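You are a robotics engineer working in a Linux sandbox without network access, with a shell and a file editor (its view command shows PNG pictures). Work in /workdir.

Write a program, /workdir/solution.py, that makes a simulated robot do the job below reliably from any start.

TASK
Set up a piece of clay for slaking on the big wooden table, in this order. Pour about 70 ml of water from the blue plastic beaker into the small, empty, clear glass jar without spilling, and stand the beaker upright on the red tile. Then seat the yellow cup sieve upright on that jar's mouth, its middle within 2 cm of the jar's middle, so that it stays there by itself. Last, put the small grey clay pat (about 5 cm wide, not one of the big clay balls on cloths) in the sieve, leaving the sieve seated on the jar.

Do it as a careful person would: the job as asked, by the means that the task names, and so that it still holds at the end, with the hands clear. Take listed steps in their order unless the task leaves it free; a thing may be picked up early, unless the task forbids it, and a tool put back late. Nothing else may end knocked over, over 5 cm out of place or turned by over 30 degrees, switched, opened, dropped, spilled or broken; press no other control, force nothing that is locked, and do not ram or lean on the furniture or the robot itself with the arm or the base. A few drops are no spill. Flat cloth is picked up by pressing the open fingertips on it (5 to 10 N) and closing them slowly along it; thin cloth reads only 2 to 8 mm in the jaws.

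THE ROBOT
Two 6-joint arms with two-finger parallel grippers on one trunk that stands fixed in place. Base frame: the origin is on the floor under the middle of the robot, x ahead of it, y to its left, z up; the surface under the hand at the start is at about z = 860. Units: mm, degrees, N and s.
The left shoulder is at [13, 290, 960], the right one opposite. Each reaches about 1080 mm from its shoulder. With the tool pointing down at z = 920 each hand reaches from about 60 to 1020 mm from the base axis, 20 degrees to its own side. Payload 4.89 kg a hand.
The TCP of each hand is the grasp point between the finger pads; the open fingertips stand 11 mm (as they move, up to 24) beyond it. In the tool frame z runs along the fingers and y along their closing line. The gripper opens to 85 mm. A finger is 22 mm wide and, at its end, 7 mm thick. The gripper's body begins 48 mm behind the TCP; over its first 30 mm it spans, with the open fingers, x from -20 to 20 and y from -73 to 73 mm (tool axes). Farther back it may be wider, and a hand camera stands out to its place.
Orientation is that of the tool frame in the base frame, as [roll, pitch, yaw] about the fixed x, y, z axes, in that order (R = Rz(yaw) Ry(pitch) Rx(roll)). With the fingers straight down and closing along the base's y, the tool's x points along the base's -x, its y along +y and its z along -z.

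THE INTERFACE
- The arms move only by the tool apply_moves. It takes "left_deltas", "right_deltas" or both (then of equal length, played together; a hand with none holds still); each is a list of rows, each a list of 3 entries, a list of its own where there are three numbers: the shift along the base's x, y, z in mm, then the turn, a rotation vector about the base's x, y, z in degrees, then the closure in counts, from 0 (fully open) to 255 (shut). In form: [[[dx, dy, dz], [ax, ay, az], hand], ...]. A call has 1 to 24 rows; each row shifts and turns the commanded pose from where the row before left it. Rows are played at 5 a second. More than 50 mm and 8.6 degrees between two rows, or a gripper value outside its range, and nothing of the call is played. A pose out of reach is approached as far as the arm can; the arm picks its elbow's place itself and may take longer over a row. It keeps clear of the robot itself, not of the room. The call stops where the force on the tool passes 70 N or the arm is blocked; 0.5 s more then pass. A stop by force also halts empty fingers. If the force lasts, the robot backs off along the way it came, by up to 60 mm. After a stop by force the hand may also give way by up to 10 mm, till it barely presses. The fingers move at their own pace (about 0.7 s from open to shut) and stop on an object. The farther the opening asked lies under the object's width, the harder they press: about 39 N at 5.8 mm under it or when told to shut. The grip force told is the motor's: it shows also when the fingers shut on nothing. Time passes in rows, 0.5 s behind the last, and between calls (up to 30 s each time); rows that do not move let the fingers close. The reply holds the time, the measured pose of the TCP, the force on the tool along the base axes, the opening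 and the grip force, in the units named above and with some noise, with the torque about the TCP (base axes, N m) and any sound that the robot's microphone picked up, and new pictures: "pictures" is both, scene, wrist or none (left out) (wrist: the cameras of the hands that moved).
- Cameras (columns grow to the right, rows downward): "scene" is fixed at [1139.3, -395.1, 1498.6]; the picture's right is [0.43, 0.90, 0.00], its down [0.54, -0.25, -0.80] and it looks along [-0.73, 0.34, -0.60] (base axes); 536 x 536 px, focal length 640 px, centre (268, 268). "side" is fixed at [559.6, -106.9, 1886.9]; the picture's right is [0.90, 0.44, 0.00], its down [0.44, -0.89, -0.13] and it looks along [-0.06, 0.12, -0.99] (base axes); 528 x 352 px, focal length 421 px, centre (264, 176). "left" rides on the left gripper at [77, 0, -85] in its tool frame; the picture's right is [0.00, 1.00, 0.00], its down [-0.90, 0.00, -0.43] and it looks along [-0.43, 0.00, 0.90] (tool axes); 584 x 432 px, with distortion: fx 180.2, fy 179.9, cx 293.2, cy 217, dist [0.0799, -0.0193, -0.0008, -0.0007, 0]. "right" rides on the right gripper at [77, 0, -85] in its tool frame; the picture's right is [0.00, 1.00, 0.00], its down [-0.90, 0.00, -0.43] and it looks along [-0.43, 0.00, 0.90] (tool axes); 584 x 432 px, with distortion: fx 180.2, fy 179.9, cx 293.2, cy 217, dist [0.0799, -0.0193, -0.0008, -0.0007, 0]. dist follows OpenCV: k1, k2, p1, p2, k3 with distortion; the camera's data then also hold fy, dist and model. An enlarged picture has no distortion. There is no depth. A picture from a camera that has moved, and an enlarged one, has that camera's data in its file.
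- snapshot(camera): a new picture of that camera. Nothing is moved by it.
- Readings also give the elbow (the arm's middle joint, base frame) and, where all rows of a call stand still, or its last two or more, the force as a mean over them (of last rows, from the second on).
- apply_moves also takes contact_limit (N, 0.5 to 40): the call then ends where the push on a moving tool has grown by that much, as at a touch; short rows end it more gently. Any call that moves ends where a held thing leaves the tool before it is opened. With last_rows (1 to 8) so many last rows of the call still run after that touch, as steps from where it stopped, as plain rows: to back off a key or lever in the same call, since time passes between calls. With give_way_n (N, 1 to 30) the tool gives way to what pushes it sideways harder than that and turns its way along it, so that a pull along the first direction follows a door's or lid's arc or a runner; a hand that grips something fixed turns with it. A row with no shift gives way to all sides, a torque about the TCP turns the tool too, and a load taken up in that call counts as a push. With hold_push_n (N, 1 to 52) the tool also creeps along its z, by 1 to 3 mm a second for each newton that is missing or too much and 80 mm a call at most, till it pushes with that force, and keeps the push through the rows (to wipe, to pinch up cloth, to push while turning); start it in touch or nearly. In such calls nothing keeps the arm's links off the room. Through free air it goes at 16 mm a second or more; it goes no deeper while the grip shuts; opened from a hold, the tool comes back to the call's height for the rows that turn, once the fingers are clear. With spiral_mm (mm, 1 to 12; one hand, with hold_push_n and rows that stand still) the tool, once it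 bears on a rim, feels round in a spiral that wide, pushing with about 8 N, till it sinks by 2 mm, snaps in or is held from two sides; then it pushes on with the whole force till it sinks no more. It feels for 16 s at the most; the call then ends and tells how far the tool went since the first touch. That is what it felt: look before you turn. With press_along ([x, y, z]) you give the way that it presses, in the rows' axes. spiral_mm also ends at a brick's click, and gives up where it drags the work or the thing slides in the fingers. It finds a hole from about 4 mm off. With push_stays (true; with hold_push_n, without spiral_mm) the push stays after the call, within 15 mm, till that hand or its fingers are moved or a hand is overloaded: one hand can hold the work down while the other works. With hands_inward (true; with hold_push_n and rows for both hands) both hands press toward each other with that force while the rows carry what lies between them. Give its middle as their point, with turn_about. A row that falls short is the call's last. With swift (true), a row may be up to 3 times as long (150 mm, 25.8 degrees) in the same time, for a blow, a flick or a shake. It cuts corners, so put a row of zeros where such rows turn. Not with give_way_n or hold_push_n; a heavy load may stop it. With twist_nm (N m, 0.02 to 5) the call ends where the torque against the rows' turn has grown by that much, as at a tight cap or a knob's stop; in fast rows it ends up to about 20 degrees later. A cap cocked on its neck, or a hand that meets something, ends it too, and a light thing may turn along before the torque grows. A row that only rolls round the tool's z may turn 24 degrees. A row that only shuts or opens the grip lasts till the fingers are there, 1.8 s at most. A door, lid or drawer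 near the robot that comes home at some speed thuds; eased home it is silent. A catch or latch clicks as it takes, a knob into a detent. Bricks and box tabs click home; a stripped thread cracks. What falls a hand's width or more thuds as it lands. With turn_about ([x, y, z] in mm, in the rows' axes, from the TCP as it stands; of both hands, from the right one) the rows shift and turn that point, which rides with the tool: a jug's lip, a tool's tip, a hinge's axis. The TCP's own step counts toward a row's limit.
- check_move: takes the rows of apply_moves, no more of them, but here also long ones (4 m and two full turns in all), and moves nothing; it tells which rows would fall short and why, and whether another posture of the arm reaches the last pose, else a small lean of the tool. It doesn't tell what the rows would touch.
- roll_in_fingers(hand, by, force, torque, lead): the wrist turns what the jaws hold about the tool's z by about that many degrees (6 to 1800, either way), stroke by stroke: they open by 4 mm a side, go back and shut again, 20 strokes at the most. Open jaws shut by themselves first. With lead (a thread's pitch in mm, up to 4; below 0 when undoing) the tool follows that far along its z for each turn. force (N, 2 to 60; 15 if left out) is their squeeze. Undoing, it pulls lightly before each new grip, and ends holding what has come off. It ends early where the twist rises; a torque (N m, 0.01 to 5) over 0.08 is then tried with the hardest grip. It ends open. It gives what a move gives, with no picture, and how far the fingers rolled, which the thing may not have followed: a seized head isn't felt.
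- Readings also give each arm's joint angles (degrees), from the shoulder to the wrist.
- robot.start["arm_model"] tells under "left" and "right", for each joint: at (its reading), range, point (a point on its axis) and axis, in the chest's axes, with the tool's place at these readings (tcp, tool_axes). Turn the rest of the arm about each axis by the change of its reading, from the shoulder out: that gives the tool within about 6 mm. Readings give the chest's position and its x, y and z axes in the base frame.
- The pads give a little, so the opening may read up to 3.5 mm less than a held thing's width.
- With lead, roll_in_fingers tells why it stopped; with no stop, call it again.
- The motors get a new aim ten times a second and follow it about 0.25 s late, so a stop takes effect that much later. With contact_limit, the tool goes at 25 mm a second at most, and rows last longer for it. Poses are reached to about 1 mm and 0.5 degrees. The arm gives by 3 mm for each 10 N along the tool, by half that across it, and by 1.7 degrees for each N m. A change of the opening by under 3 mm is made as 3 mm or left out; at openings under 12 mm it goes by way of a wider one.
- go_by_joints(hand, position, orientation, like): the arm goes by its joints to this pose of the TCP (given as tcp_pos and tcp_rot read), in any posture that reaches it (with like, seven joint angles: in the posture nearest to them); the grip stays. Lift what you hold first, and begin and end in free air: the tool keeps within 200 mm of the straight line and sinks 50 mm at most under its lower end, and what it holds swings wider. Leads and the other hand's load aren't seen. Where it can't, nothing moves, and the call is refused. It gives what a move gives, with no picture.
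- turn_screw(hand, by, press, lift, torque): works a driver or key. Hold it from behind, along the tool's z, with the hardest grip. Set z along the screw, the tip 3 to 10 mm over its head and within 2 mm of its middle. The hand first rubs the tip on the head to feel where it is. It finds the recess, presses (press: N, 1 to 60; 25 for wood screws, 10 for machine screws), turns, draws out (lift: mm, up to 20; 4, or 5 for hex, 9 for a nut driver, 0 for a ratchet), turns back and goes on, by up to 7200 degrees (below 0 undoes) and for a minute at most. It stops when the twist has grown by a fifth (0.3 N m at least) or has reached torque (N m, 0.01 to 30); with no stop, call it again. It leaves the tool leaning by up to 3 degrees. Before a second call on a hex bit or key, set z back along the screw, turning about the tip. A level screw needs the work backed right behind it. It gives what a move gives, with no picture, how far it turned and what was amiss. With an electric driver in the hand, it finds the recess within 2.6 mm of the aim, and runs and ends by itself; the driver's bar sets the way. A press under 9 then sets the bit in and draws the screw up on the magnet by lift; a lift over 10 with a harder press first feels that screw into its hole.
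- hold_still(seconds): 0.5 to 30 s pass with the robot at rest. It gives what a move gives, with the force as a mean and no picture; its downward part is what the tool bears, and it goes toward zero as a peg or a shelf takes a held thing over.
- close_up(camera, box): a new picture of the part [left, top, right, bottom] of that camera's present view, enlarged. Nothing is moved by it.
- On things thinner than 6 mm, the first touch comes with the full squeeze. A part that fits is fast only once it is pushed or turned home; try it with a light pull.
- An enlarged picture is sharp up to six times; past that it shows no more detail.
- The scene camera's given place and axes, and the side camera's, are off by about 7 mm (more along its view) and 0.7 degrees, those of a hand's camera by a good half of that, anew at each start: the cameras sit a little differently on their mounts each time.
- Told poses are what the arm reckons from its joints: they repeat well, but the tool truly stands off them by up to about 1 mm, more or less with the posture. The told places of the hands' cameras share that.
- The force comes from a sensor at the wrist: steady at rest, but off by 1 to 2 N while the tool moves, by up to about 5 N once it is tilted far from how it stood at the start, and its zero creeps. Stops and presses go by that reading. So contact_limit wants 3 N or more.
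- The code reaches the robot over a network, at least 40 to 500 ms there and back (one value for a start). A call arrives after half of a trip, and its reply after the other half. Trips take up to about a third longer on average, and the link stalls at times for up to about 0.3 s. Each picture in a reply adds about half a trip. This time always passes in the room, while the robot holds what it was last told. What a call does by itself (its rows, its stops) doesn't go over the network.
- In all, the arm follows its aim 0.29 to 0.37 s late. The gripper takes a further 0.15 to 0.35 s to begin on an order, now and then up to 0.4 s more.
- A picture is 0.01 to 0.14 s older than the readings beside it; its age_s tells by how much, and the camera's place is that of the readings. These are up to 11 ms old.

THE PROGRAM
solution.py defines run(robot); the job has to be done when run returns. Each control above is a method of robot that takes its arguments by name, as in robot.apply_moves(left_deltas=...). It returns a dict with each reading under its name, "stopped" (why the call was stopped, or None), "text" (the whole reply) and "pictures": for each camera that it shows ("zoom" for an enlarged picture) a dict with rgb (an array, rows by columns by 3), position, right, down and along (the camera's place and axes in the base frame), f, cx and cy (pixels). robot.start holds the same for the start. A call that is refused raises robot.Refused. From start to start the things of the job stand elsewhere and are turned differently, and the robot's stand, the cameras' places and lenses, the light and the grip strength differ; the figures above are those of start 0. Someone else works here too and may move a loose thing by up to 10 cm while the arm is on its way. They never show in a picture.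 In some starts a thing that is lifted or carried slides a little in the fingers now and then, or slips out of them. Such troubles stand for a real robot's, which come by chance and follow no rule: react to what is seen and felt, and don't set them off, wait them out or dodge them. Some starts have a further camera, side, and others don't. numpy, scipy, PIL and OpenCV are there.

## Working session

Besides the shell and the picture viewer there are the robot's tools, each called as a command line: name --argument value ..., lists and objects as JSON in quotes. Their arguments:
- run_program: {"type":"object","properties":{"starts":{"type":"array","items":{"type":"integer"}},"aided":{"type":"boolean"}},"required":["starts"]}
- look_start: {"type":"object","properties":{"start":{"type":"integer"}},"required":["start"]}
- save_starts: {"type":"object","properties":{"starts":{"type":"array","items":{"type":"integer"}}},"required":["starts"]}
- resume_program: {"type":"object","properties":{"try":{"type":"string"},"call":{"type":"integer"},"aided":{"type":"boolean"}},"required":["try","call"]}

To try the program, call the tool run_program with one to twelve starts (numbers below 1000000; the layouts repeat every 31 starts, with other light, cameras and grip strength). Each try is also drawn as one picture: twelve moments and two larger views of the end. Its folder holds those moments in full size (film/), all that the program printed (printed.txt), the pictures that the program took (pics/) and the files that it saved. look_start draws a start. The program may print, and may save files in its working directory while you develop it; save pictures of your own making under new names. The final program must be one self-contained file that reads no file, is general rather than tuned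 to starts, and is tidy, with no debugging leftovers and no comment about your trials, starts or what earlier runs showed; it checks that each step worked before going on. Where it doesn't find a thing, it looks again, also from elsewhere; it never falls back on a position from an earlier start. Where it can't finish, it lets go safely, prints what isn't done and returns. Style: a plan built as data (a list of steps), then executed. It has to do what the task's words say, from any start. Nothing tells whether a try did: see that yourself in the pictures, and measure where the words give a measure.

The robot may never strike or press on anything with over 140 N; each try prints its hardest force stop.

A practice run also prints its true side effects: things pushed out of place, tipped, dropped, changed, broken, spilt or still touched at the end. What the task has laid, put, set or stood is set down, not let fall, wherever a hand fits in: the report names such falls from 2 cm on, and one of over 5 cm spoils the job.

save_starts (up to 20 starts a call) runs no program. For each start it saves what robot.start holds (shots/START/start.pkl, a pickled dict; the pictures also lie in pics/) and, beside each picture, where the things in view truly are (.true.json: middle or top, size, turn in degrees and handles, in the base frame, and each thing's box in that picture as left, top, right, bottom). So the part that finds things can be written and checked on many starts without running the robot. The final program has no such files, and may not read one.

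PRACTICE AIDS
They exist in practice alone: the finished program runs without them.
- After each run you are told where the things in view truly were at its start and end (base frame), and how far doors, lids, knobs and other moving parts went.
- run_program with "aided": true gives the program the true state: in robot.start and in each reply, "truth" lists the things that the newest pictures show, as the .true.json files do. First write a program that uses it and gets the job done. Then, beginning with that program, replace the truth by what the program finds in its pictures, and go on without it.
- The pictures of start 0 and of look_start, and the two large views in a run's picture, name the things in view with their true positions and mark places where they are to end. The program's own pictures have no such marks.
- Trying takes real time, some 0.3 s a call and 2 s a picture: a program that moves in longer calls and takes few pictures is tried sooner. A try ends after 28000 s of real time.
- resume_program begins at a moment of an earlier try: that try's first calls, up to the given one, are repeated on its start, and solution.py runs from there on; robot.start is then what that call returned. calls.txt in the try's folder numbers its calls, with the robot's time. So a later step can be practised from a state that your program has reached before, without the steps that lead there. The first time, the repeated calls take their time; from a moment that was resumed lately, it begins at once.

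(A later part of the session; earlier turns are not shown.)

```bash
cd /workdir && ls && wc -l src/* && cat build.sh && cat src/a_head.py src/b_view.py src/b2_fit.py
```

```text
__pycache__
build.sh
cal_test.py
dev.py
lib0.py
mont.py
pics
runs
shots
solution.py
src
start0
sv.py
t_coarse.py
t_fit.py
t_reach.py
tab.py
v
   61 src/a_head.py
   70 src/b2_fit.py
  162 src/b3_find.py
  100 src/b_view.py
  104 src/c_arm.py
   42 src/d_room.py
  160 src/e_hand.py
  390 src/f_job.py
   79 src/x_dev.py
   70 src/x_exp1.py
   38 src/x_exp2.py
   14 src/x_main1.py
    7 src/x_nopour.py
 1297 total
cd /workdir; cat src/a_head.py src/b_view.py src/b2_fit.py src/b3_find.py src/c_arm.py src/d_room.py src/e_hand.py src/f_job.py > sv.py
cat sv.py "$@" > solution.py; python3 -m py_compile solution.py
"""Set up clay for slaking: pour 70 ml into the jar, seat the sieve on it, put the clay pat in the sieve.

Units are mm, degrees and ml.  A tool pose is the 6-vector (x, y, z, heading, roll, pitch): the heading is
the bearing of the hand camera's side of the tool, roll and pitch lean the tool away from straight down.
"""
import contextlib
import itertools
import math
from collections import namedtuple

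import cv2
import numpy as np
from scipy import ndimage, optimize
from scipy.spatial.transform import Rotation

TABLE = 860.0
UP = np.array([0.0, 0.0, 1.0])
DOSE = 70.0

# Outlines of the round things, as (radius, height) rings from the foot up.
PROFILES = {
    "beaker": ((35.0, 0.0), (42.8, 88.0), (42.8, 92.2), (39.8, 100.0)),
    "jar": ((40.0, 0.0), (40.0, 45.0), (36.5, 58.0)),
    "sieve": ((35.0, 0.0), (45.8, 46.0)),
    "pat": ((17.0, 0.0), (24.0, 5.0), (26.3, 14.0), (24.0, 23.0), (17.0, 28.0)),
    "tile": ((55.0, 0.0), (55.0, 9.0)),
}
RADIUS = {name: max(r for r, _ in rings) for name, rings in PROFILES.items()}
HEIGHT = {name: rings[-1][1] for name, rings in PROFILES.items()}


class Setback(Exception):
    """A step did not work out."""


class NoWay(Setback):
    """The working arm cannot get there."""


def bearing(degrees):
    return np.array([math.cos(math.radians(degrees)), math.sin(math.radians(degrees)), 0.0])


def unit(v):
    return v / np.linalg.norm(v, axis=-1, keepdims=True)


def dot(a, b):
    return np.sum(a * b, axis=-1)


def turn(vector):
    return Rotation.from_rotvec(vector, degrees=True).as_matrix()


def swing(a, b):
    """The shortest rotation vector that takes direction a to direction b."""
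    axis = np.cross(a, b)
    size = np.linalg.norm(axis)
    return axis * math.degrees(math.atan2(size, a @ b)) / max(size, 1e-9)


# --------------------------------------------------------------------------------------------- seeing

class View:
    """A picture with its camera; the mount's error is a shift and a turn in the camera's own axes."""

    def __init__(self, picture, mount):
        self.rgb = np.ascontiguousarray(picture["rgb"])
        self.focal = np.array([picture["f"], picture.get("fy", picture["f"])])
        self.centre = np.array([picture["cx"], picture["cy"]]) - 0.5
        self.dist = np.array(picture.get("dist", np.zeros(5)), float)
        left, _, right = np.linalg.svd(np.c_[picture["right"], picture["down"], picture["along"]])
        self.told = np.array(picture["position"], float), left @ right
        self.correct(mount)

    def correct(self, mount):
        position, axes = self.told
        self.position = position + axes @ mount[:3]
        self.axes = axes @ turn(mount[3:])

    def project(self, points):
        local = (points - self.position) @ self.axes
        depth = np.maximum(local[..., 2], 1e-3)
        x, y = local[..., 0] / depth, local[..., 1] / depth
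        k1, k2, p1, p2, k3 = self.dist
        q = x * x + y * y
        gain = 1 + q * (k1 + q * (k2 + q * k3))
        pixels = np.stack([x * gain + 2 * p1 * x * y + p2 * (q + 2 * x * x),
                           y * gain + 2 * p2 * x * y + p1 * (q + 2 * y * y)], -1) * self.focal + self.centre
        pixels[q > 4.5] = -1e4
        return pixels

    def sample(self, image, points, outside=0.0):
        pixels = self.project(points)
        return ndimage.map_coordinates(image, [pixels[..., 1], pixels[..., 0]], order=1, cval=outside)

    def top_down(self, image, grid):
        pixels = self.project(grid).astype(np.float32)
        return cv2.remap(image, pixels[..., 0], pixels[..., 1], cv2.INTER_LINEAR)

    def bare_table(self, margin):
        hue, saturation, value = cv2.split(cv2.cvtColor(cv2.GaussianBlur(self.rgb, (0, 0), 0.8), cv2.COLOR_RGB2HSV_FULL))
        wood = (saturation > 80) & (value > 45) & (hue > 10) & (hue < 55)
        if wood.any():
            wood &= abs(hue - np.median(hue[wood])) < 9
        return cv2.erode(wood.astype(np.uint8), np.ones((margin, margin), np.uint8))


def level_grid(middle, reach, step, z):
    offsets = np.arange(-reach, reach + step / 2, step)
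    x, y = np.meshgrid(middle[0] + offsets, middle[1] + offsets, indexing="ij")
    return np.dstack([x, y, np.full_like(x, z)])


def grain_matches(a, b):
    """Rays, in each camera's own axes, to spots of the table's grain that both views show."""
    step, half, slack = 1.5, 16, 10
    grid = level_grid((a.position + b.position) / 2, 390, step, TABLE)
    grains, shown = [], []
    for view in (a, b):
        grey = view.top_down(np.log(view.rgb.astype(np.float32) @ np.float32([0.2, 0.4, 0.4]) + 20), grid)
        grains.append(cv2.GaussianBlur(grey, (0, 0), 1.3) - cv2.GaussianBlur(grey, (0, 0), 6))
        shown.append(view.top_down(view.bare_table(5) * 255, grid) > 200)
    wide = half + slack
    usable = ndimage.minimum_filter(shown[0] & shown[1], 2 * wide + 1, mode="constant")
    rays = []
    for i, j in np.argwhere(usable[::18, ::18]) * 18:
        score = cv2.matchTemplate(grains[1][i - wide:i + wide + 1, j - wide:j + wide + 1],
                                  grains[0][i - half:i + half + 1, j - half:j + half + 1], cv2.TM_CCOEFF_NORMED)
        u, v = np.unravel_index(score.argmax(), score.shape)
        if score[u, v] > 0.6 and min(u, v) > 0 and max(u, v) < 2 * slack:
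            shift = [u + peak_offset(*score[u - 1:u + 2, v]) - slack, v + peak_offset(*score[u, v - 1:v + 2]) - slack, 0]
            rays.append([(grid[i, j] - a.position) @ a.axes, (grid[i, j] + step * np.array(shift) - b.position) @ b.axes])
    return np.reshape(rays, (-1, 2, 3))


def peak_offset(before, at, after):
    return (before - after) / np.minimum(2 * (before + after - 2 * at), -1e-9)


def mount_error(views):
    """The camera mount's error that makes the table's grain agree between the views."""
    pairs = [(a, b, grain_matches(a, b)) for a, b in itertools.combinations(views, 2)]

    def misfit(mount):
        for view in views:
            view.correct(mount)
        parts = [mount[:3] / 4, mount[3:] / 0.4]
        for a, b, rays in pairs:
            spots = []
            for view, ray in ((a, rays[:, 0]), (b, rays[:, 1])):
                ray = ray @ view.axes.T
                spots.append(view.position[:2] + ray[:, :2] * (TABLE - view.position[2]) / ray[:, 2:])
            parts.append((spots[0] - spots[1]).ravel() / 1.5)
        return np.concatenate(parts)

    mount = optimize.least_squares(misfit, np.zeros(6), loss="soft_l1").x
    misfit(mount)
    return mount, sum(len(rays) for _, _, rays in pairs)


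def ring(radius, z, count=72):
    angle = np.linspace(0, 2 * np.pi, count, endpoint=False)
    return np.c_[radius * np.cos(angle), radius * np.sin(angle), np.full(count, z)]


def body_points(name):
    return np.vstack([ring(r, z) for r, z in PROFILES[name]])


def placed(points, place):
    """A thing's own points in the base frame; a place is its foot's middle and its lean about x and y."""
    return place[:3] + points @ turn([place[3], place[4], 0]).T


def silhouette(view, points, place, count=120):
    """Evenly spaced points of a convex thing, in its own frame, that make up its outline in a view."""
    pixels = view.project(placed(points, place))
    hull = cv2.convexHull(pixels.astype(np.float32), returnPoints=False)[:, 0]
    hull = np.r_[hull, hull[0]]
    run = np.r_[0, np.cumsum(np.linalg.norm(np.diff(pixels[hull], axis=0), axis=1))]
    even = np.linspace(0, run[-1], count, endpoint=False)
    return np.array([np.interp(even, run, column) for column in points[hull].T]).T


def find_edges(view, image, curve, slack, least, line_width=None):
    """Where the image falls outward across a closed curve, or shows a dark line: pixels, normals, which were found."""
    pixels = view.project(curve)
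    along = np.roll(pixels, -1, axis=0) - np.roll(pixels, 1, axis=0)
    normals = unit(along[:, ::-1] * [1, -1] + 1e-9)
    normals *= np.sign(np.sum(normals * (pixels - pixels.mean(axis=0))))
    scale = view.focal[0] / np.median((curve - view.position) @ view.axes[:, 2])
    blur = max(1.0, 0.35 * (line_width or 1.0) * scale)
    reach = math.ceil(slack * scale) + 1
    pad = math.ceil(4 * blur)
    offsets = np.arange(-reach - pad, reach + pad + 1)
    spots = pixels[:, None] + offsets[:, None] * normals[:, None]
    profile = ndimage.map_coordinates(image, [spots[..., 1], spots[..., 0]], order=1, cval=np.nan)
    if line_width:
        strength = ndimage.gaussian_filter1d(profile, blur, order=2) * blur ** 2 * 2
    else:
        strength = -ndimage.gaussian_filter1d(profile, blur, order=1) * blur * 2.5
    strength = np.nan_to_num(strength[:, pad:-pad])
    index = np.arange(len(curve))
    best = np.argmax(strength[:, 1:-1], axis=1) + 1
    around = [strength[index, best + k] for k in (-1, 0, 1)]
    found = (around[1] > least) & (around[1] >= np.maximum(around[0], around[2]))
    shift = best - reach + np.where(found, peak_offset(*around), 0)
    return pixels + shift[:, None] * normals, normals / scale, found


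def fit_curves(view, curves_at, guess, spread, slacks):
    """Fit a model's curves to a view's edges.  Returns the values and, for each curve, the share that agrees.

    curves_at(values) lists (curve as a function of the values, image, least edge strength, line width).
    """
    values = guess = np.array(guess, float)
    for slack in slacks:
        edges = [(curve, *find_edges(view, image, curve(values), slack, least, width))
                 for curve, image, least, width in curves_at(values)]

        def misses(trial):
            return [dot(view.project(curve(trial)) - pixels, normals)[found] for curve, pixels, normals, found in edges]

        def costs(trial):
            miss = np.concatenate(misses(trial)) * 8 / slack
            return np.r_[np.sign(miss) * np.sqrt(np.log1p(miss * miss)) * slack / 8, (trial - guess) / spread * 0.5]

        values = optimize.least_squares(costs, values, x_scale=spread, max_nfev=25).x
    return values, [np.sum(abs(miss) < 0.6 * slacks[-1]) / len(edge[3]) for miss, edge in zip(misses(values), edges)]
```

```bash
cd /workdir && cat src/b3_find.py
```

```text
def tints(view):
    """For each thing an image that is high on it; the glass jar shows only as its rim's dark line."""
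    red, green, blue = cv2.split(cv2.GaussianBlur(view.rgb.astype(np.float32), (0, 0), 0.7))
    return {"beaker": (blue - red) / (blue + red + 30),
            "water": np.minimum(red, green) / (blue + 8),
            "tile": (red + blue - 2 * green) / (red + green + blue + 30),
            "sieve": (green - blue) * (1 / (abs(red - blue) + 20) + 0.5 / (green + blue + 20)),
            "pat": blue / (red + 8),
            "jar": np.log(red + 20)}


def ramp(image, low, high):
    return np.clip((image - low) / (high - low), 0, 1).astype(np.float32)


def redness(tint):
    return ramp(tint["tile"], 0.03, 0.1) * ramp(tint["beaker"], 0.0, -0.1)


def likeness(view, name, grid):
    """How much a view looks like the thing standing on each spot of a level grid."""
    offsets = np.arange(-90, 91, grid[1, 0, 0] - grid[0, 0, 0])
    distance = np.hypot(*np.meshgrid(offsets, offsets))

    def mean(image, height, inner, outer):
        kernel = ((distance >= inner) & (distance <= outer)).astype(np.float32)
        return cv2.filter2D(view.top_down(image, grid + height * UP), -1, kernel / kernel.sum())

    tint = tints(view)
    wood = view.bare_table(1).astype(np.float32)
    lit = ramp(tint["jar"], 3.8, 4.2)
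    grey = ramp(tint["pat"], 0.5, 0.65) * ramp(tint["pat"], 1.3, 1.1) * ramp(tint["tile"], 0.1, 0.05) * lit
    yellow = ramp(tint["sieve"] - np.median(tint["sieve"][wood > 0]), 0.06, 0.14) * ramp(tint["pat"], 0.5, 0.35) * lit
    if name == "beaker":
        blue = ramp(tint["beaker"], 0.0, 0.3)
        return (mean(blue, 92, 0, 42) + mean(blue, 0, 0, 35)) / 2 - mean(blue, 46, 70, 90) / 2
    if name == "tile":
        return mean(redness(tint), 9, 0, 50) - mean(redness(tint), 9, 68, 85)
    if name == "sieve":
        cover = (mean(yellow, 46, 34, 45) + mean(yellow + grey, 46, 0, 45) + mean(yellow + grey, 0, 0, 35)) / 3
        return np.minimum(cover, 2 * mean(yellow, 46, 0, 45)) - mean(yellow + grey, 23, 60, 75) / 2
    if name == "pat":
        return mean(grey, 14, 0, 25) - 2 * mean(grey + yellow, 14, 34, 46)
    dark = ramp(cv2.morphologyEx(tint["jar"], cv2.MORPH_BLACKHAT, np.ones((7, 7))), 0.03, 0.25)
    contrast = mean(dark, 57.5, 33.5, 36.5) - np.maximum(mean(dark, 57.5, 41, 47), mean(dark, 57.5, 23, 29))
    return contrast * ramp(mean(wood, 57.5, 0, 55), 0.2, 0.5)


def candidates(views, name, middle, reach):
    """The likeliest places of a thing around a spot and at its height, best first."""
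    grid = level_grid(middle, reach + 90, 2.0, middle[2])
    score = sum(np.maximum(likeness(view, name, grid), 0) ** 2 for view in views)
    score[(np.linalg.norm(grid - middle, axis=-1) > reach) | (grid[..., 0] < 150)] = 0
    found = []
    while len(found) < 3 and score.max() > 0.03:
        found.append(grid.reshape(-1, 3)[score.argmax()])
        score[np.linalg.norm(grid - found[-1], axis=-1) < 70] = 0
    return [np.r_[foot, 0, 0] for foot in found]


# How far a place may differ from its guess: for a thing upright at a known height, and for one held or leaning.
STANDING = np.array([10, 10, 0.03, 0.03, 0.03])
LOOSE = np.array([10, 10, 10, 3, 3])
EDGE_STRENGTH = {"beaker": 0.15, "sieve": 0.05, "pat": 0.1}


def outline(view, name, tint, place):
    """The curve by which a round thing is measured, as fit_curves takes it."""
    if name == "jar":
        return lambda values: placed(ring(34.9, 57.5, 120), values), tint[name], 0.15, 2.0
    points = silhouette(view, body_points(name), place)
    return lambda values: placed(points, values), tint[name], EDGE_STRENGTH[name], None


def red_spots(view, place):
    """The points of the tile's face that a view shows around a place on the table."""
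    grid = level_grid(place, 110, 1.0, TABLE + HEIGHT["tile"])
    return grid[ndimage.binary_opening(view.top_down(redness(tints(view)), grid) > 0.5, iterations=2)][:, :2]


def measure(view, name, guess, spread):
    """A thing's exact place near a guess, and the share of its outline that the view bears out."""
    if name == "tile":
        red = red_spots(view, guess)
        if len(red) < 3000:
            return guess, 0.0
        middle, sides, _ = cv2.minAreaRect(red.astype(np.float32))
        return np.r_[middle, guess[2:]], float(84 < min(sides) and max(sides) < 102)
    tint = tints(view)
    fits = [fit_curves(view, lambda values: [outline(view, name, tint, values)], guess, spread, slacks)
            for slacks in ((5, 3, 2), (14, 8, 4, 2))]
    place, (share,) = max(fits, key=lambda fit: fit[1])
    return place, share


def pat_share(view, sieve):
    """The share of the pat's shaded outline that shows inside a sieve."""
    light = tints(view)["jar"]

    def curves(_):
        return [(lambda values: placed(ring(RADIUS["pat"], 14.0), values), light, 0.04, 4.0)]

    guesses = [sieve + np.r_[offset, 0, 0] for offset in np.vstack([ring(0, 4, 1), ring(6, 4, 6)])]
    return max(fit_curves(view, curves, guess, STANDING, (4, 3))[1][0] for guess in guesses)


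# ---------------------------------------------------------------------------------------------- water

BEAKER_FLOOR = 3.0
LIP_RADIUS = 38.5


def inner_radius(z):
    """The beaker's inner radius at a height over its foot."""
    return 31.75 + 0.05 * z


def water_line(place, level):
    """Where a level water surface meets the wall of the nearly upright beaker."""
    rim = ring(1.0, 0.0, 90)
    up = turn([place[3], place[4], 0])[2]
    z = level - inner_radius(level) * (rim @ up) / up[2]
    return placed(rim * inner_radius(z)[:, None] + z[:, None] * UP, place)


def volume_at(level):
    a, b = inner_radius(BEAKER_FLOOR), inner_radius(level)
    return math.pi * (level - BEAKER_FLOOR) * (a * a + a * b + b * b) / 3000


def volume_kept(tilt, head):
    """What the tilted beaker holds while its water stands `head` over the lip."""
    z = np.linspace(BEAKER_FLOOR, HEIGHT["beaker"], 200)
    r = inner_radius(z)
    tilt = math.radians(tilt)
    edge = np.clip((r[-1] - (head + (z[-1] - z) * math.cos(tilt)) / math.sin(tilt)) / r, -1, 1)
    return np.mean(r * r * (np.arccos(edge) - edge * np.sqrt(1 - edge * edge))) * np.ptp(z) / 1000


def tilt_for(volume, head):
    tilts = np.arange(5.0, 100.0, 0.5)
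    return np.interp(-volume, [-volume_kept(tilt, head) for tilt in tilts], tilts)


def gauge(view, guess):
    """The held beaker's place, the share of its outline that shows, and its water (None if that does not show).

    Seen from above the outline does not tell the beaker's lean, but outline and water line together do.
    """
    tint = tints(view)
    upright, share = measure(view, "beaker", guess, np.r_[LOOSE[:3], STANDING[3:]])

    def curves(values):
        return [outline(view, "beaker", tint, values), (lambda v: water_line(v, v[5]), tint["water"], 0.08, None)]

    levels = np.arange(BEAKER_FLOOR, 85.0)
    wet = np.array([np.mean(np.minimum(view.sample(tint["water"], water_line(upright, z)), 0.3)) for z in levels])
    level = levels[np.argmax(wet < (wet.max() + wet.min()) / 2)]
    values, shares = fit_curves(view, curves, np.r_[upright, level], np.r_[LOOSE, 20], (10, 7, 4, 2, 1))
    return (values[:5], max(share, shares[0]), volume_at(values[5])) if shares[1] > 0.6 else (upright, share, None)
```

```bash
cd /workdir && cat src/c_arm.py src/d_room.py src/e_hand.py
```

```text
# ------------------------------------------------------------------------------------ arms and motion

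TOOL_DOWN = np.diag([1.0, -1.0, -1.0])
COLUMN = np.array([[-70.0, 0.0, z, 45.0] for z in range(860, 1500, 50)])
FINGER_BALLS = np.array([[0, side * y, z, r] for side in (1, -1)
                         for y, z, r in ((46, 2, 13), (48, -18, 14), (60, -40, 16), (59, -66, 17))], float)
HAND_BALLS = np.array([[0, 0, -88, 36], [0, 0, -120, 40], [0, 0, -160, 42], [0, 0, -200, 42], [0, 0, -242, 45],
                       [0, 0, -275, 42], [77, 0, -90, 25], [-42, 0, -92, 24]], float)


def tool_axes(poses):
    poses = np.asarray(poses, float)
    zero = np.zeros_like(poses[..., 3])
    heading = turn(np.stack([zero, zero, poses[..., 3]], -1))
    return heading @ turn(np.stack([poses[..., 4], poses[..., 5], zero], -1)) @ TOOL_DOWN


def shifted(pose, shift):
    return np.r_[pose[:3] + shift, pose[3:]]


def backed(pose, distance):
    """The pose drawn back along the fingers."""
    return shifted(pose, -distance * tool_axes(pose)[:, 2])


def line(*poses):
    """A finely sampled path through the poses."""
    path = [poses[0]]
    for a, b in zip(poses, poses[1:]):
        count = math.ceil(max(np.linalg.norm((b - a)[:3]) / 20, np.linalg.norm((b - a)[3:]) / 5, 1))
        path.extend(np.linspace(a, b, count + 1)[1:])


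class Arm:
    """Closed-form kinematics of one arm in its elbow-up posture, with its links as balls."""

    def __init__(self, start, name):
        model = start["arm_model"][name]
        point, axis = np.array(model["point"]), np.array(model["axis"])
        self.name = name
        self.side = axis[0][2]
        self.base = point[0] + start["chest position"]
        self.ranges = np.array(model["range"])[[1, 3, 4, 6]] + [[4, -4], [10, -8], [6, -6], [6, -6]]
        self.upper = np.linalg.norm(np.cross(point[3] - point[1], axis[1]))
        self.fore = np.linalg.norm(point[4] - point[3])
        self.offset = (point[5] - point[0]) @ axis[1]
        link = (point[6] - point[5]) @ axis[5]
        self.link = abs(link)
        self.tool = np.linalg.norm(model["tcp"] - point[5] - link * axis[5])

    def solve(self, position, axes):
        """For many tool poses: whether each is in reach, the plane's bearing, the last joint, the links' balls."""
        x, z = axes[:, :, 0], axes[:, :, 2]
        wrist = position - self.tool * z
        out = wrist - self.base
        span = np.hypot(out[:, 0], out[:, 1])
        plane = np.arctan2(out[:, 1], out[:, 0]) - np.arcsin(np.clip(self.offset / span, -1, 1))
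        ahead = np.c_[np.cos(plane), np.sin(plane), 0 * plane]
        across = np.cross(UP, ahead)
        link = unit(np.cross(z, across))
        knee = wrist - self.link * link
        end = knee - self.offset * across
        r, h = dot(end - self.base, ahead), (end - self.base)[:, 2]
        bend = np.arccos(np.clip((r * r + h * h - self.upper ** 2 - self.fore ** 2) / (2 * self.upper * self.fore), -1, 1))
        lift = np.arctan2(r, h) - np.arctan2(self.fore * np.sin(bend), self.upper + self.fore * np.cos(bend))
        flex = lift + bend + np.pi / 2 - np.arctan2(dot(link, ahead), link[:, 2])
        twist = np.arctan2(dot(np.cross(x, link), z), -dot(link, x))
        joints = np.degrees(np.c_[lift, bend, flex, twist])
        reached = np.all((joints > self.ranges[:, 0]) & (joints < self.ranges[:, 1]), axis=1)
        reached &= (span > abs(self.offset) + 90) & (abs(dot(z, across)) < 0.93) & (abs(plane) < 1.6)
        elbow = self.base + self.upper * (ahead * np.sin(lift)[:, None] + UP * np.cos(lift)[:, None])

        def balls(a, b, count, radius):
            centres = np.linspace(a, b, count, axis=1)
            return np.dstack([centres, np.full(centres.shape[:2], radius)])

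        shoulder = self.base + 0 * elbow
        upper = np.hstack([balls(shoulder - 80 * UP, shoulder, 2, 70), balls(shoulder, elbow, 8, 60)
                           + np.c_[self.offset * across, 0 * span][:, None]])
        wrists = np.hstack([balls(wrist - 50 * link, knee - 35 * link, 3, 44),
                            balls(knee, end - 25 * self.side * across, 4, 45)])
        return reached, np.degrees(plane), joints[:, 3], upper, balls(elbow, end, 9, 43), wrists

    def pose_of(self, position, axes):
        """The pose vector of a tool frame, its heading unwrapped to the last joint's range."""
        lean = swing(-UP, axes[:, 2])
        x = turn(-lean) @ axes[:, 0]
        heading = math.degrees(math.atan2(x[1], x[0]))
        _, plane, twist, *_ = self.solve(position[None], axes[None])
        heading += 360 * round((plane[0] + 180 - twist[0] - heading) / 360)
        return np.r_[position, heading, (turn(-heading * UP) @ lean)[:2]]

    def pose(self, position, heading, roll=0.0, pitch=0.0):
        return self.pose_of(np.asarray(position, float), tool_axes([0, 0, 0, heading, roll, pitch]))


def gaps_between(a, b):
    """The least gap between two sets of balls, pose by pose."""
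    distance = np.linalg.norm(a[:, :, None, :3] - b[:, None, :, :3], axis=-1)
    return (distance - a[:, :, None, 3] - b[:, None, :, 3]).min(axis=(1, 2))


class Room:
    """What stands on the table: the job's things as cylinders, all else as a hull carved from the views."""

    CELL = 10.0
    CORNER = np.array([190.0, -850.0, TABLE + 10])
    SHAPE = (90, 170, 20)

    def __init__(self):
        self.places = {}
        self.unseen = np.ones(self.SHAPE, bool)
        self.cells = self.CORNER + self.CELL * np.moveaxis(np.indices(self.SHAPE), 0, -1)
        self.field = None

    def carve(self, view):
        """Cells through which a view shows bare table are empty."""
        self.unseen[self.unseen] = view.sample(view.bare_table(3).astype(np.float32), self.cells[self.unseen]) < 0.9

    def settle(self):
        """Turn the hull into a distance field, leaving out the job's things and what has no support."""
        for name, place in self.places.items():
            self.unseen[np.linalg.norm(self.cells[:, :, 0, :2] - place[:2], axis=-1) < RADIUS[name] + 25] = False
        solid = self.unseen.copy()
        solid[:, :, 0] = ndimage.binary_opening(solid[:, :, 0], np.ones((2, 2)))
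        for k in range(1, self.SHAPE[2]):
            solid[:, :, k] &= ndimage.binary_dilation(solid[:, :, k - 1], iterations=2)
        solid = np.pad(solid, ((0, 0), (0, 0), (0, 15)))
        self.field = ndimage.distance_transform_edt(~solid) * self.CELL - self.CELL / 2

    def gaps(self, balls, ignore=()):
        """The gap between each ball and the nearest thing other than the table."""
        index = (balls[..., :3] - self.CORNER) / self.CELL
        inside = np.clip(index, 0, np.array(self.field.shape) - 1)
        gap = ndimage.map_coordinates(self.field, np.moveaxis(inside, -1, 0), order=1)
        gap = np.hypot(np.maximum(gap, 0), np.linalg.norm(index - inside, axis=-1) * self.CELL)
        for name, foot in self.places.items():
            if name not in ignore:
                beside = np.linalg.norm(balls[..., :2] - foot[:2], axis=-1) - RADIUS[name]
                above = balls[..., 2] - foot[2] - HEIGHT[name]
                gap = np.minimum(gap, np.hypot(np.maximum(beside, 0), np.maximum(above, 0)))
        return gap - balls[..., 3]


class Hand:
    """One arm with its camera: plans collision-free paths, plays them and takes pictures."""

    # Paces, as the most that a row shifts and turns.
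    BRISK, CAREFUL, POURING = (45.0, 8.0), (28.0, 7.0), (20.0, 3.0)
    SLOW, GENTLE, CREEP = (10.0, 3.0), (2.5, 1.0), (1.0, 1.0)

    def __init__(self, robot, name, room):
        self.robot, self.name, self.room = robot, name, room
        self.arm = Arm(robot.start, name)
        self.reply = robot.start
        self.closure = 0
        self.mount = np.zeros(6)
        self.other = None
        self.load = np.zeros((0, 4))

    def reading(self, key):
        return np.array(self.reply[f"{self.name}_{key}"], float)

    @property
    def frame(self):
        return self.reading("tcp_pos"), Rotation.from_euler("xyz", self.reading("tcp_rot"), degrees=True).as_matrix()

    @property
    def pose(self):
        return self.arm.pose_of(*self.frame)

    def balls(self, poses):
        """Whether a path is in reach, and balls that cover the upper arm, the lower arm, the gripper and the fingers."""
        position, axes = poses[:, :3], tool_axes(poses)
        reached, _, twist, upper, fore, wrists = self.arm.solve(position, axes)

        def carried(local):
            centres = position[:, None] + local[:, :3] @ axes.transpose(0, 2, 1)
            return np.dstack([centres, np.broadcast_to(local[:, 3], centres.shape[:2])])

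        tips = carried(np.vstack([FINGER_BALLS, self.load]))
        return reached.all() and np.all(abs(np.diff(twist)) < 90), upper, fore, wrists, carried(HAND_BALLS), tips

    def clearance(self, path, near=()):
        """The least gap along a path, very negative if it is out of reach; the gripper may come close to `near`."""
        reached, upper, fore, wrists, gripper, tips = self.balls(path)
        if not reached:
            return -1000.0
        body, front = np.hstack([wrists, gripper]), np.hstack([wrists, gripper, tips])
        other = np.hstack([*self.other.balls(self.other.pose[None])[1:], COLUMN[None]])
        return min(self.room.gaps(np.hstack([fore, wrists])).min(), self.room.gaps(gripper, near).min(),
                   self.room.gaps(tips, near).min() + 10, (body[..., 2] - body[..., 3]).min() - TABLE,
                   gaps_between(front, upper).min() - 10, gaps_between(np.hstack([upper, fore, front]), other).min() - 20)

    def route(self, start, goal, near=()):
        """The lowest path with room to spare that rises, swings round the arm's base and sinks; and its gap."""
        best = None, -math.inf
        for rise in (0, 30, 60, 100, 150):
            level = line(start, goal)
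            ends = np.array([start, goal])[:, :2] - self.arm.base[:2]
            span = np.linspace(*np.linalg.norm(ends, axis=1), len(level))
            angle = np.linspace(*np.arctan2(ends[:, 1], ends[:, 0]), len(level))
            level[:, :2] = self.arm.base[:2] + span[:, None] * np.c_[np.cos(angle), np.sin(angle)]
            level[:, 2] = np.maximum(level[:, 2], min(start[2], goal[2]) + rise)
            path = line(start, *level, goal)
            gap = self.clearance(path, near)
            if gap > best[1] + 3:
                best = path, gap
            if gap > 35:
                break
        return best

    def way_to(self, goal, near=()):
        """A safe path from the present pose, or None."""
        path, gap = self.route(self.pose, goal, near)
        return path if gap > min(5.0, self.clearance(self.pose[None], near) - 2) else None

    def travel(self, goal, near=()):
        path = self.way_to(goal, near)
        if path is None:
            raise NoWay(f"the {self.name} arm has no free way")
        self.follow(path, self.CAREFUL if len(self.load) else self.BRISK)

    def choose(self, options, near=()):
        """Of (cost, path, label) options, the roomiest and handiest whose start the hand can get to."""
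        heading = self.pose[3]
        rated = [(self.clearance(path, near), cost + abs(path[0, 3] - heading) / 40, path, label)
                 for cost, path, label in options]
        for gap, _, path, label in sorted(rated, key=lambda option: option[1] - min(option[0], 35))[:20]:
            if gap > 3 and self.way_to(path[0], near) is not None:
                return path, label
        raise NoWay(f"the {self.name} arm has no room for the move")

    def rows(self, path, pace):
        """Calls of at most 24 rows along a path, each easing in and out."""
        turns = Rotation.from_matrix(tool_axes(path))
        steps = np.maximum(np.linalg.norm(np.diff(path[:, :3], axis=0), axis=1) / pace[0],
                           np.degrees((turns[1:] * turns[:-1].inv()).magnitude()) / pace[1])
        clock = np.r_[0, np.cumsum(steps + 1e-9)]
        calls = math.ceil(clock[-1] / 21)
        count = math.ceil(clock[-1] / calls) + 2
        speed = np.minimum(np.minimum(np.arange(count), np.arange(count)[::-1]) + 1, 3)
        if speed.max() / speed.sum() * clock[-1] / calls > 1:
            speed = np.ones(count)
        for k in range(calls):
            times = (k + np.r_[0, np.cumsum(speed)] / speed.sum()) * clock[-1] / calls
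            poses = np.array([np.interp(times, clock, column) for column in path.T]).T
            turns = Rotation.from_matrix(tool_axes(poses))
            yield [[shift.tolist(), rotation.tolist(), self.closure] for shift, rotation in
                   zip(np.diff(poses[:, :3], axis=0), (turns[1:] * turns[:-1].inv()).as_rotvec(degrees=True))]

    def play(self, rows, **options):
        self.reply = self.robot.apply_moves(**{f"{self.name}_deltas": rows}, pictures="none", **options)
        return self.reply["stopped"]

    def follow(self, path, pace):
        for rows in self.rows(path, pace):
            stopped = self.play(rows)
            if stopped:
                raise Setback(stopped)
        if np.linalg.norm(self.frame[0] - path[-1, :3]) > 8:
            raise Setback(f"the {self.name} hand fell short of its aim")

    def move(self, goal, pace):
        self.follow(line(self.pose, goal), pace)

    def feel(self, goal, pace, force):
        """Go straight toward a pose until something pushes back; returns the way that is left."""
        for rows in self.rows(line(self.pose, goal), pace):
            if self.play(rows, contact_limit=force):
                break
        return np.linalg.norm(self.frame[0] - goal[:3])

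    def back_off(self):
        """Draw the empty hand back along its fingers, as far as it reaches."""
        for distance in (100, 70, 40):
            path = line(self.pose, backed(self.pose, distance))
            if self.balls(path)[0]:
                self.follow(path, self.SLOW)
                return

    def grip(self, gap):
        """Drive the fingers toward an opening and return the one they come to."""
        self.closure = int(np.clip(round(255 * (1 - gap / 85.0)), 0, 255))
        self.play([[[0, 0, 0], [0, 0, 0], self.closure]] * 3)
        return float(self.reading("finger_gap"))

    def rest(self, seconds):
        self.reply = self.robot.hold_still(seconds=seconds)

    def look(self):
        self.rest(0.5)
        return View(self.robot.snapshot(camera=self.name)["pictures"][self.name], self.mount)

    def zoom(self, view, points):
        """An enlarged picture of the part of the present view that holds the points."""
        size = np.array(view.rgb.shape[1::-1], float)
        pixels = np.clip(view.project(points).reshape(-1, 2), 0, size)
        half = size * np.clip(np.max(np.ptp(pixels, axis=0) / size), 1 / 6, 1) / 2
        middle = np.clip((pixels.min(axis=0) + pixels.max(axis=0)) / 2, half, size - half)
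        box = [int(round(edge)) for edge in (*(middle - half), *(middle + half))]
        return View(self.robot.close_up(camera=self.name, box=box)["pictures"]["zoom"], self.mount)
```

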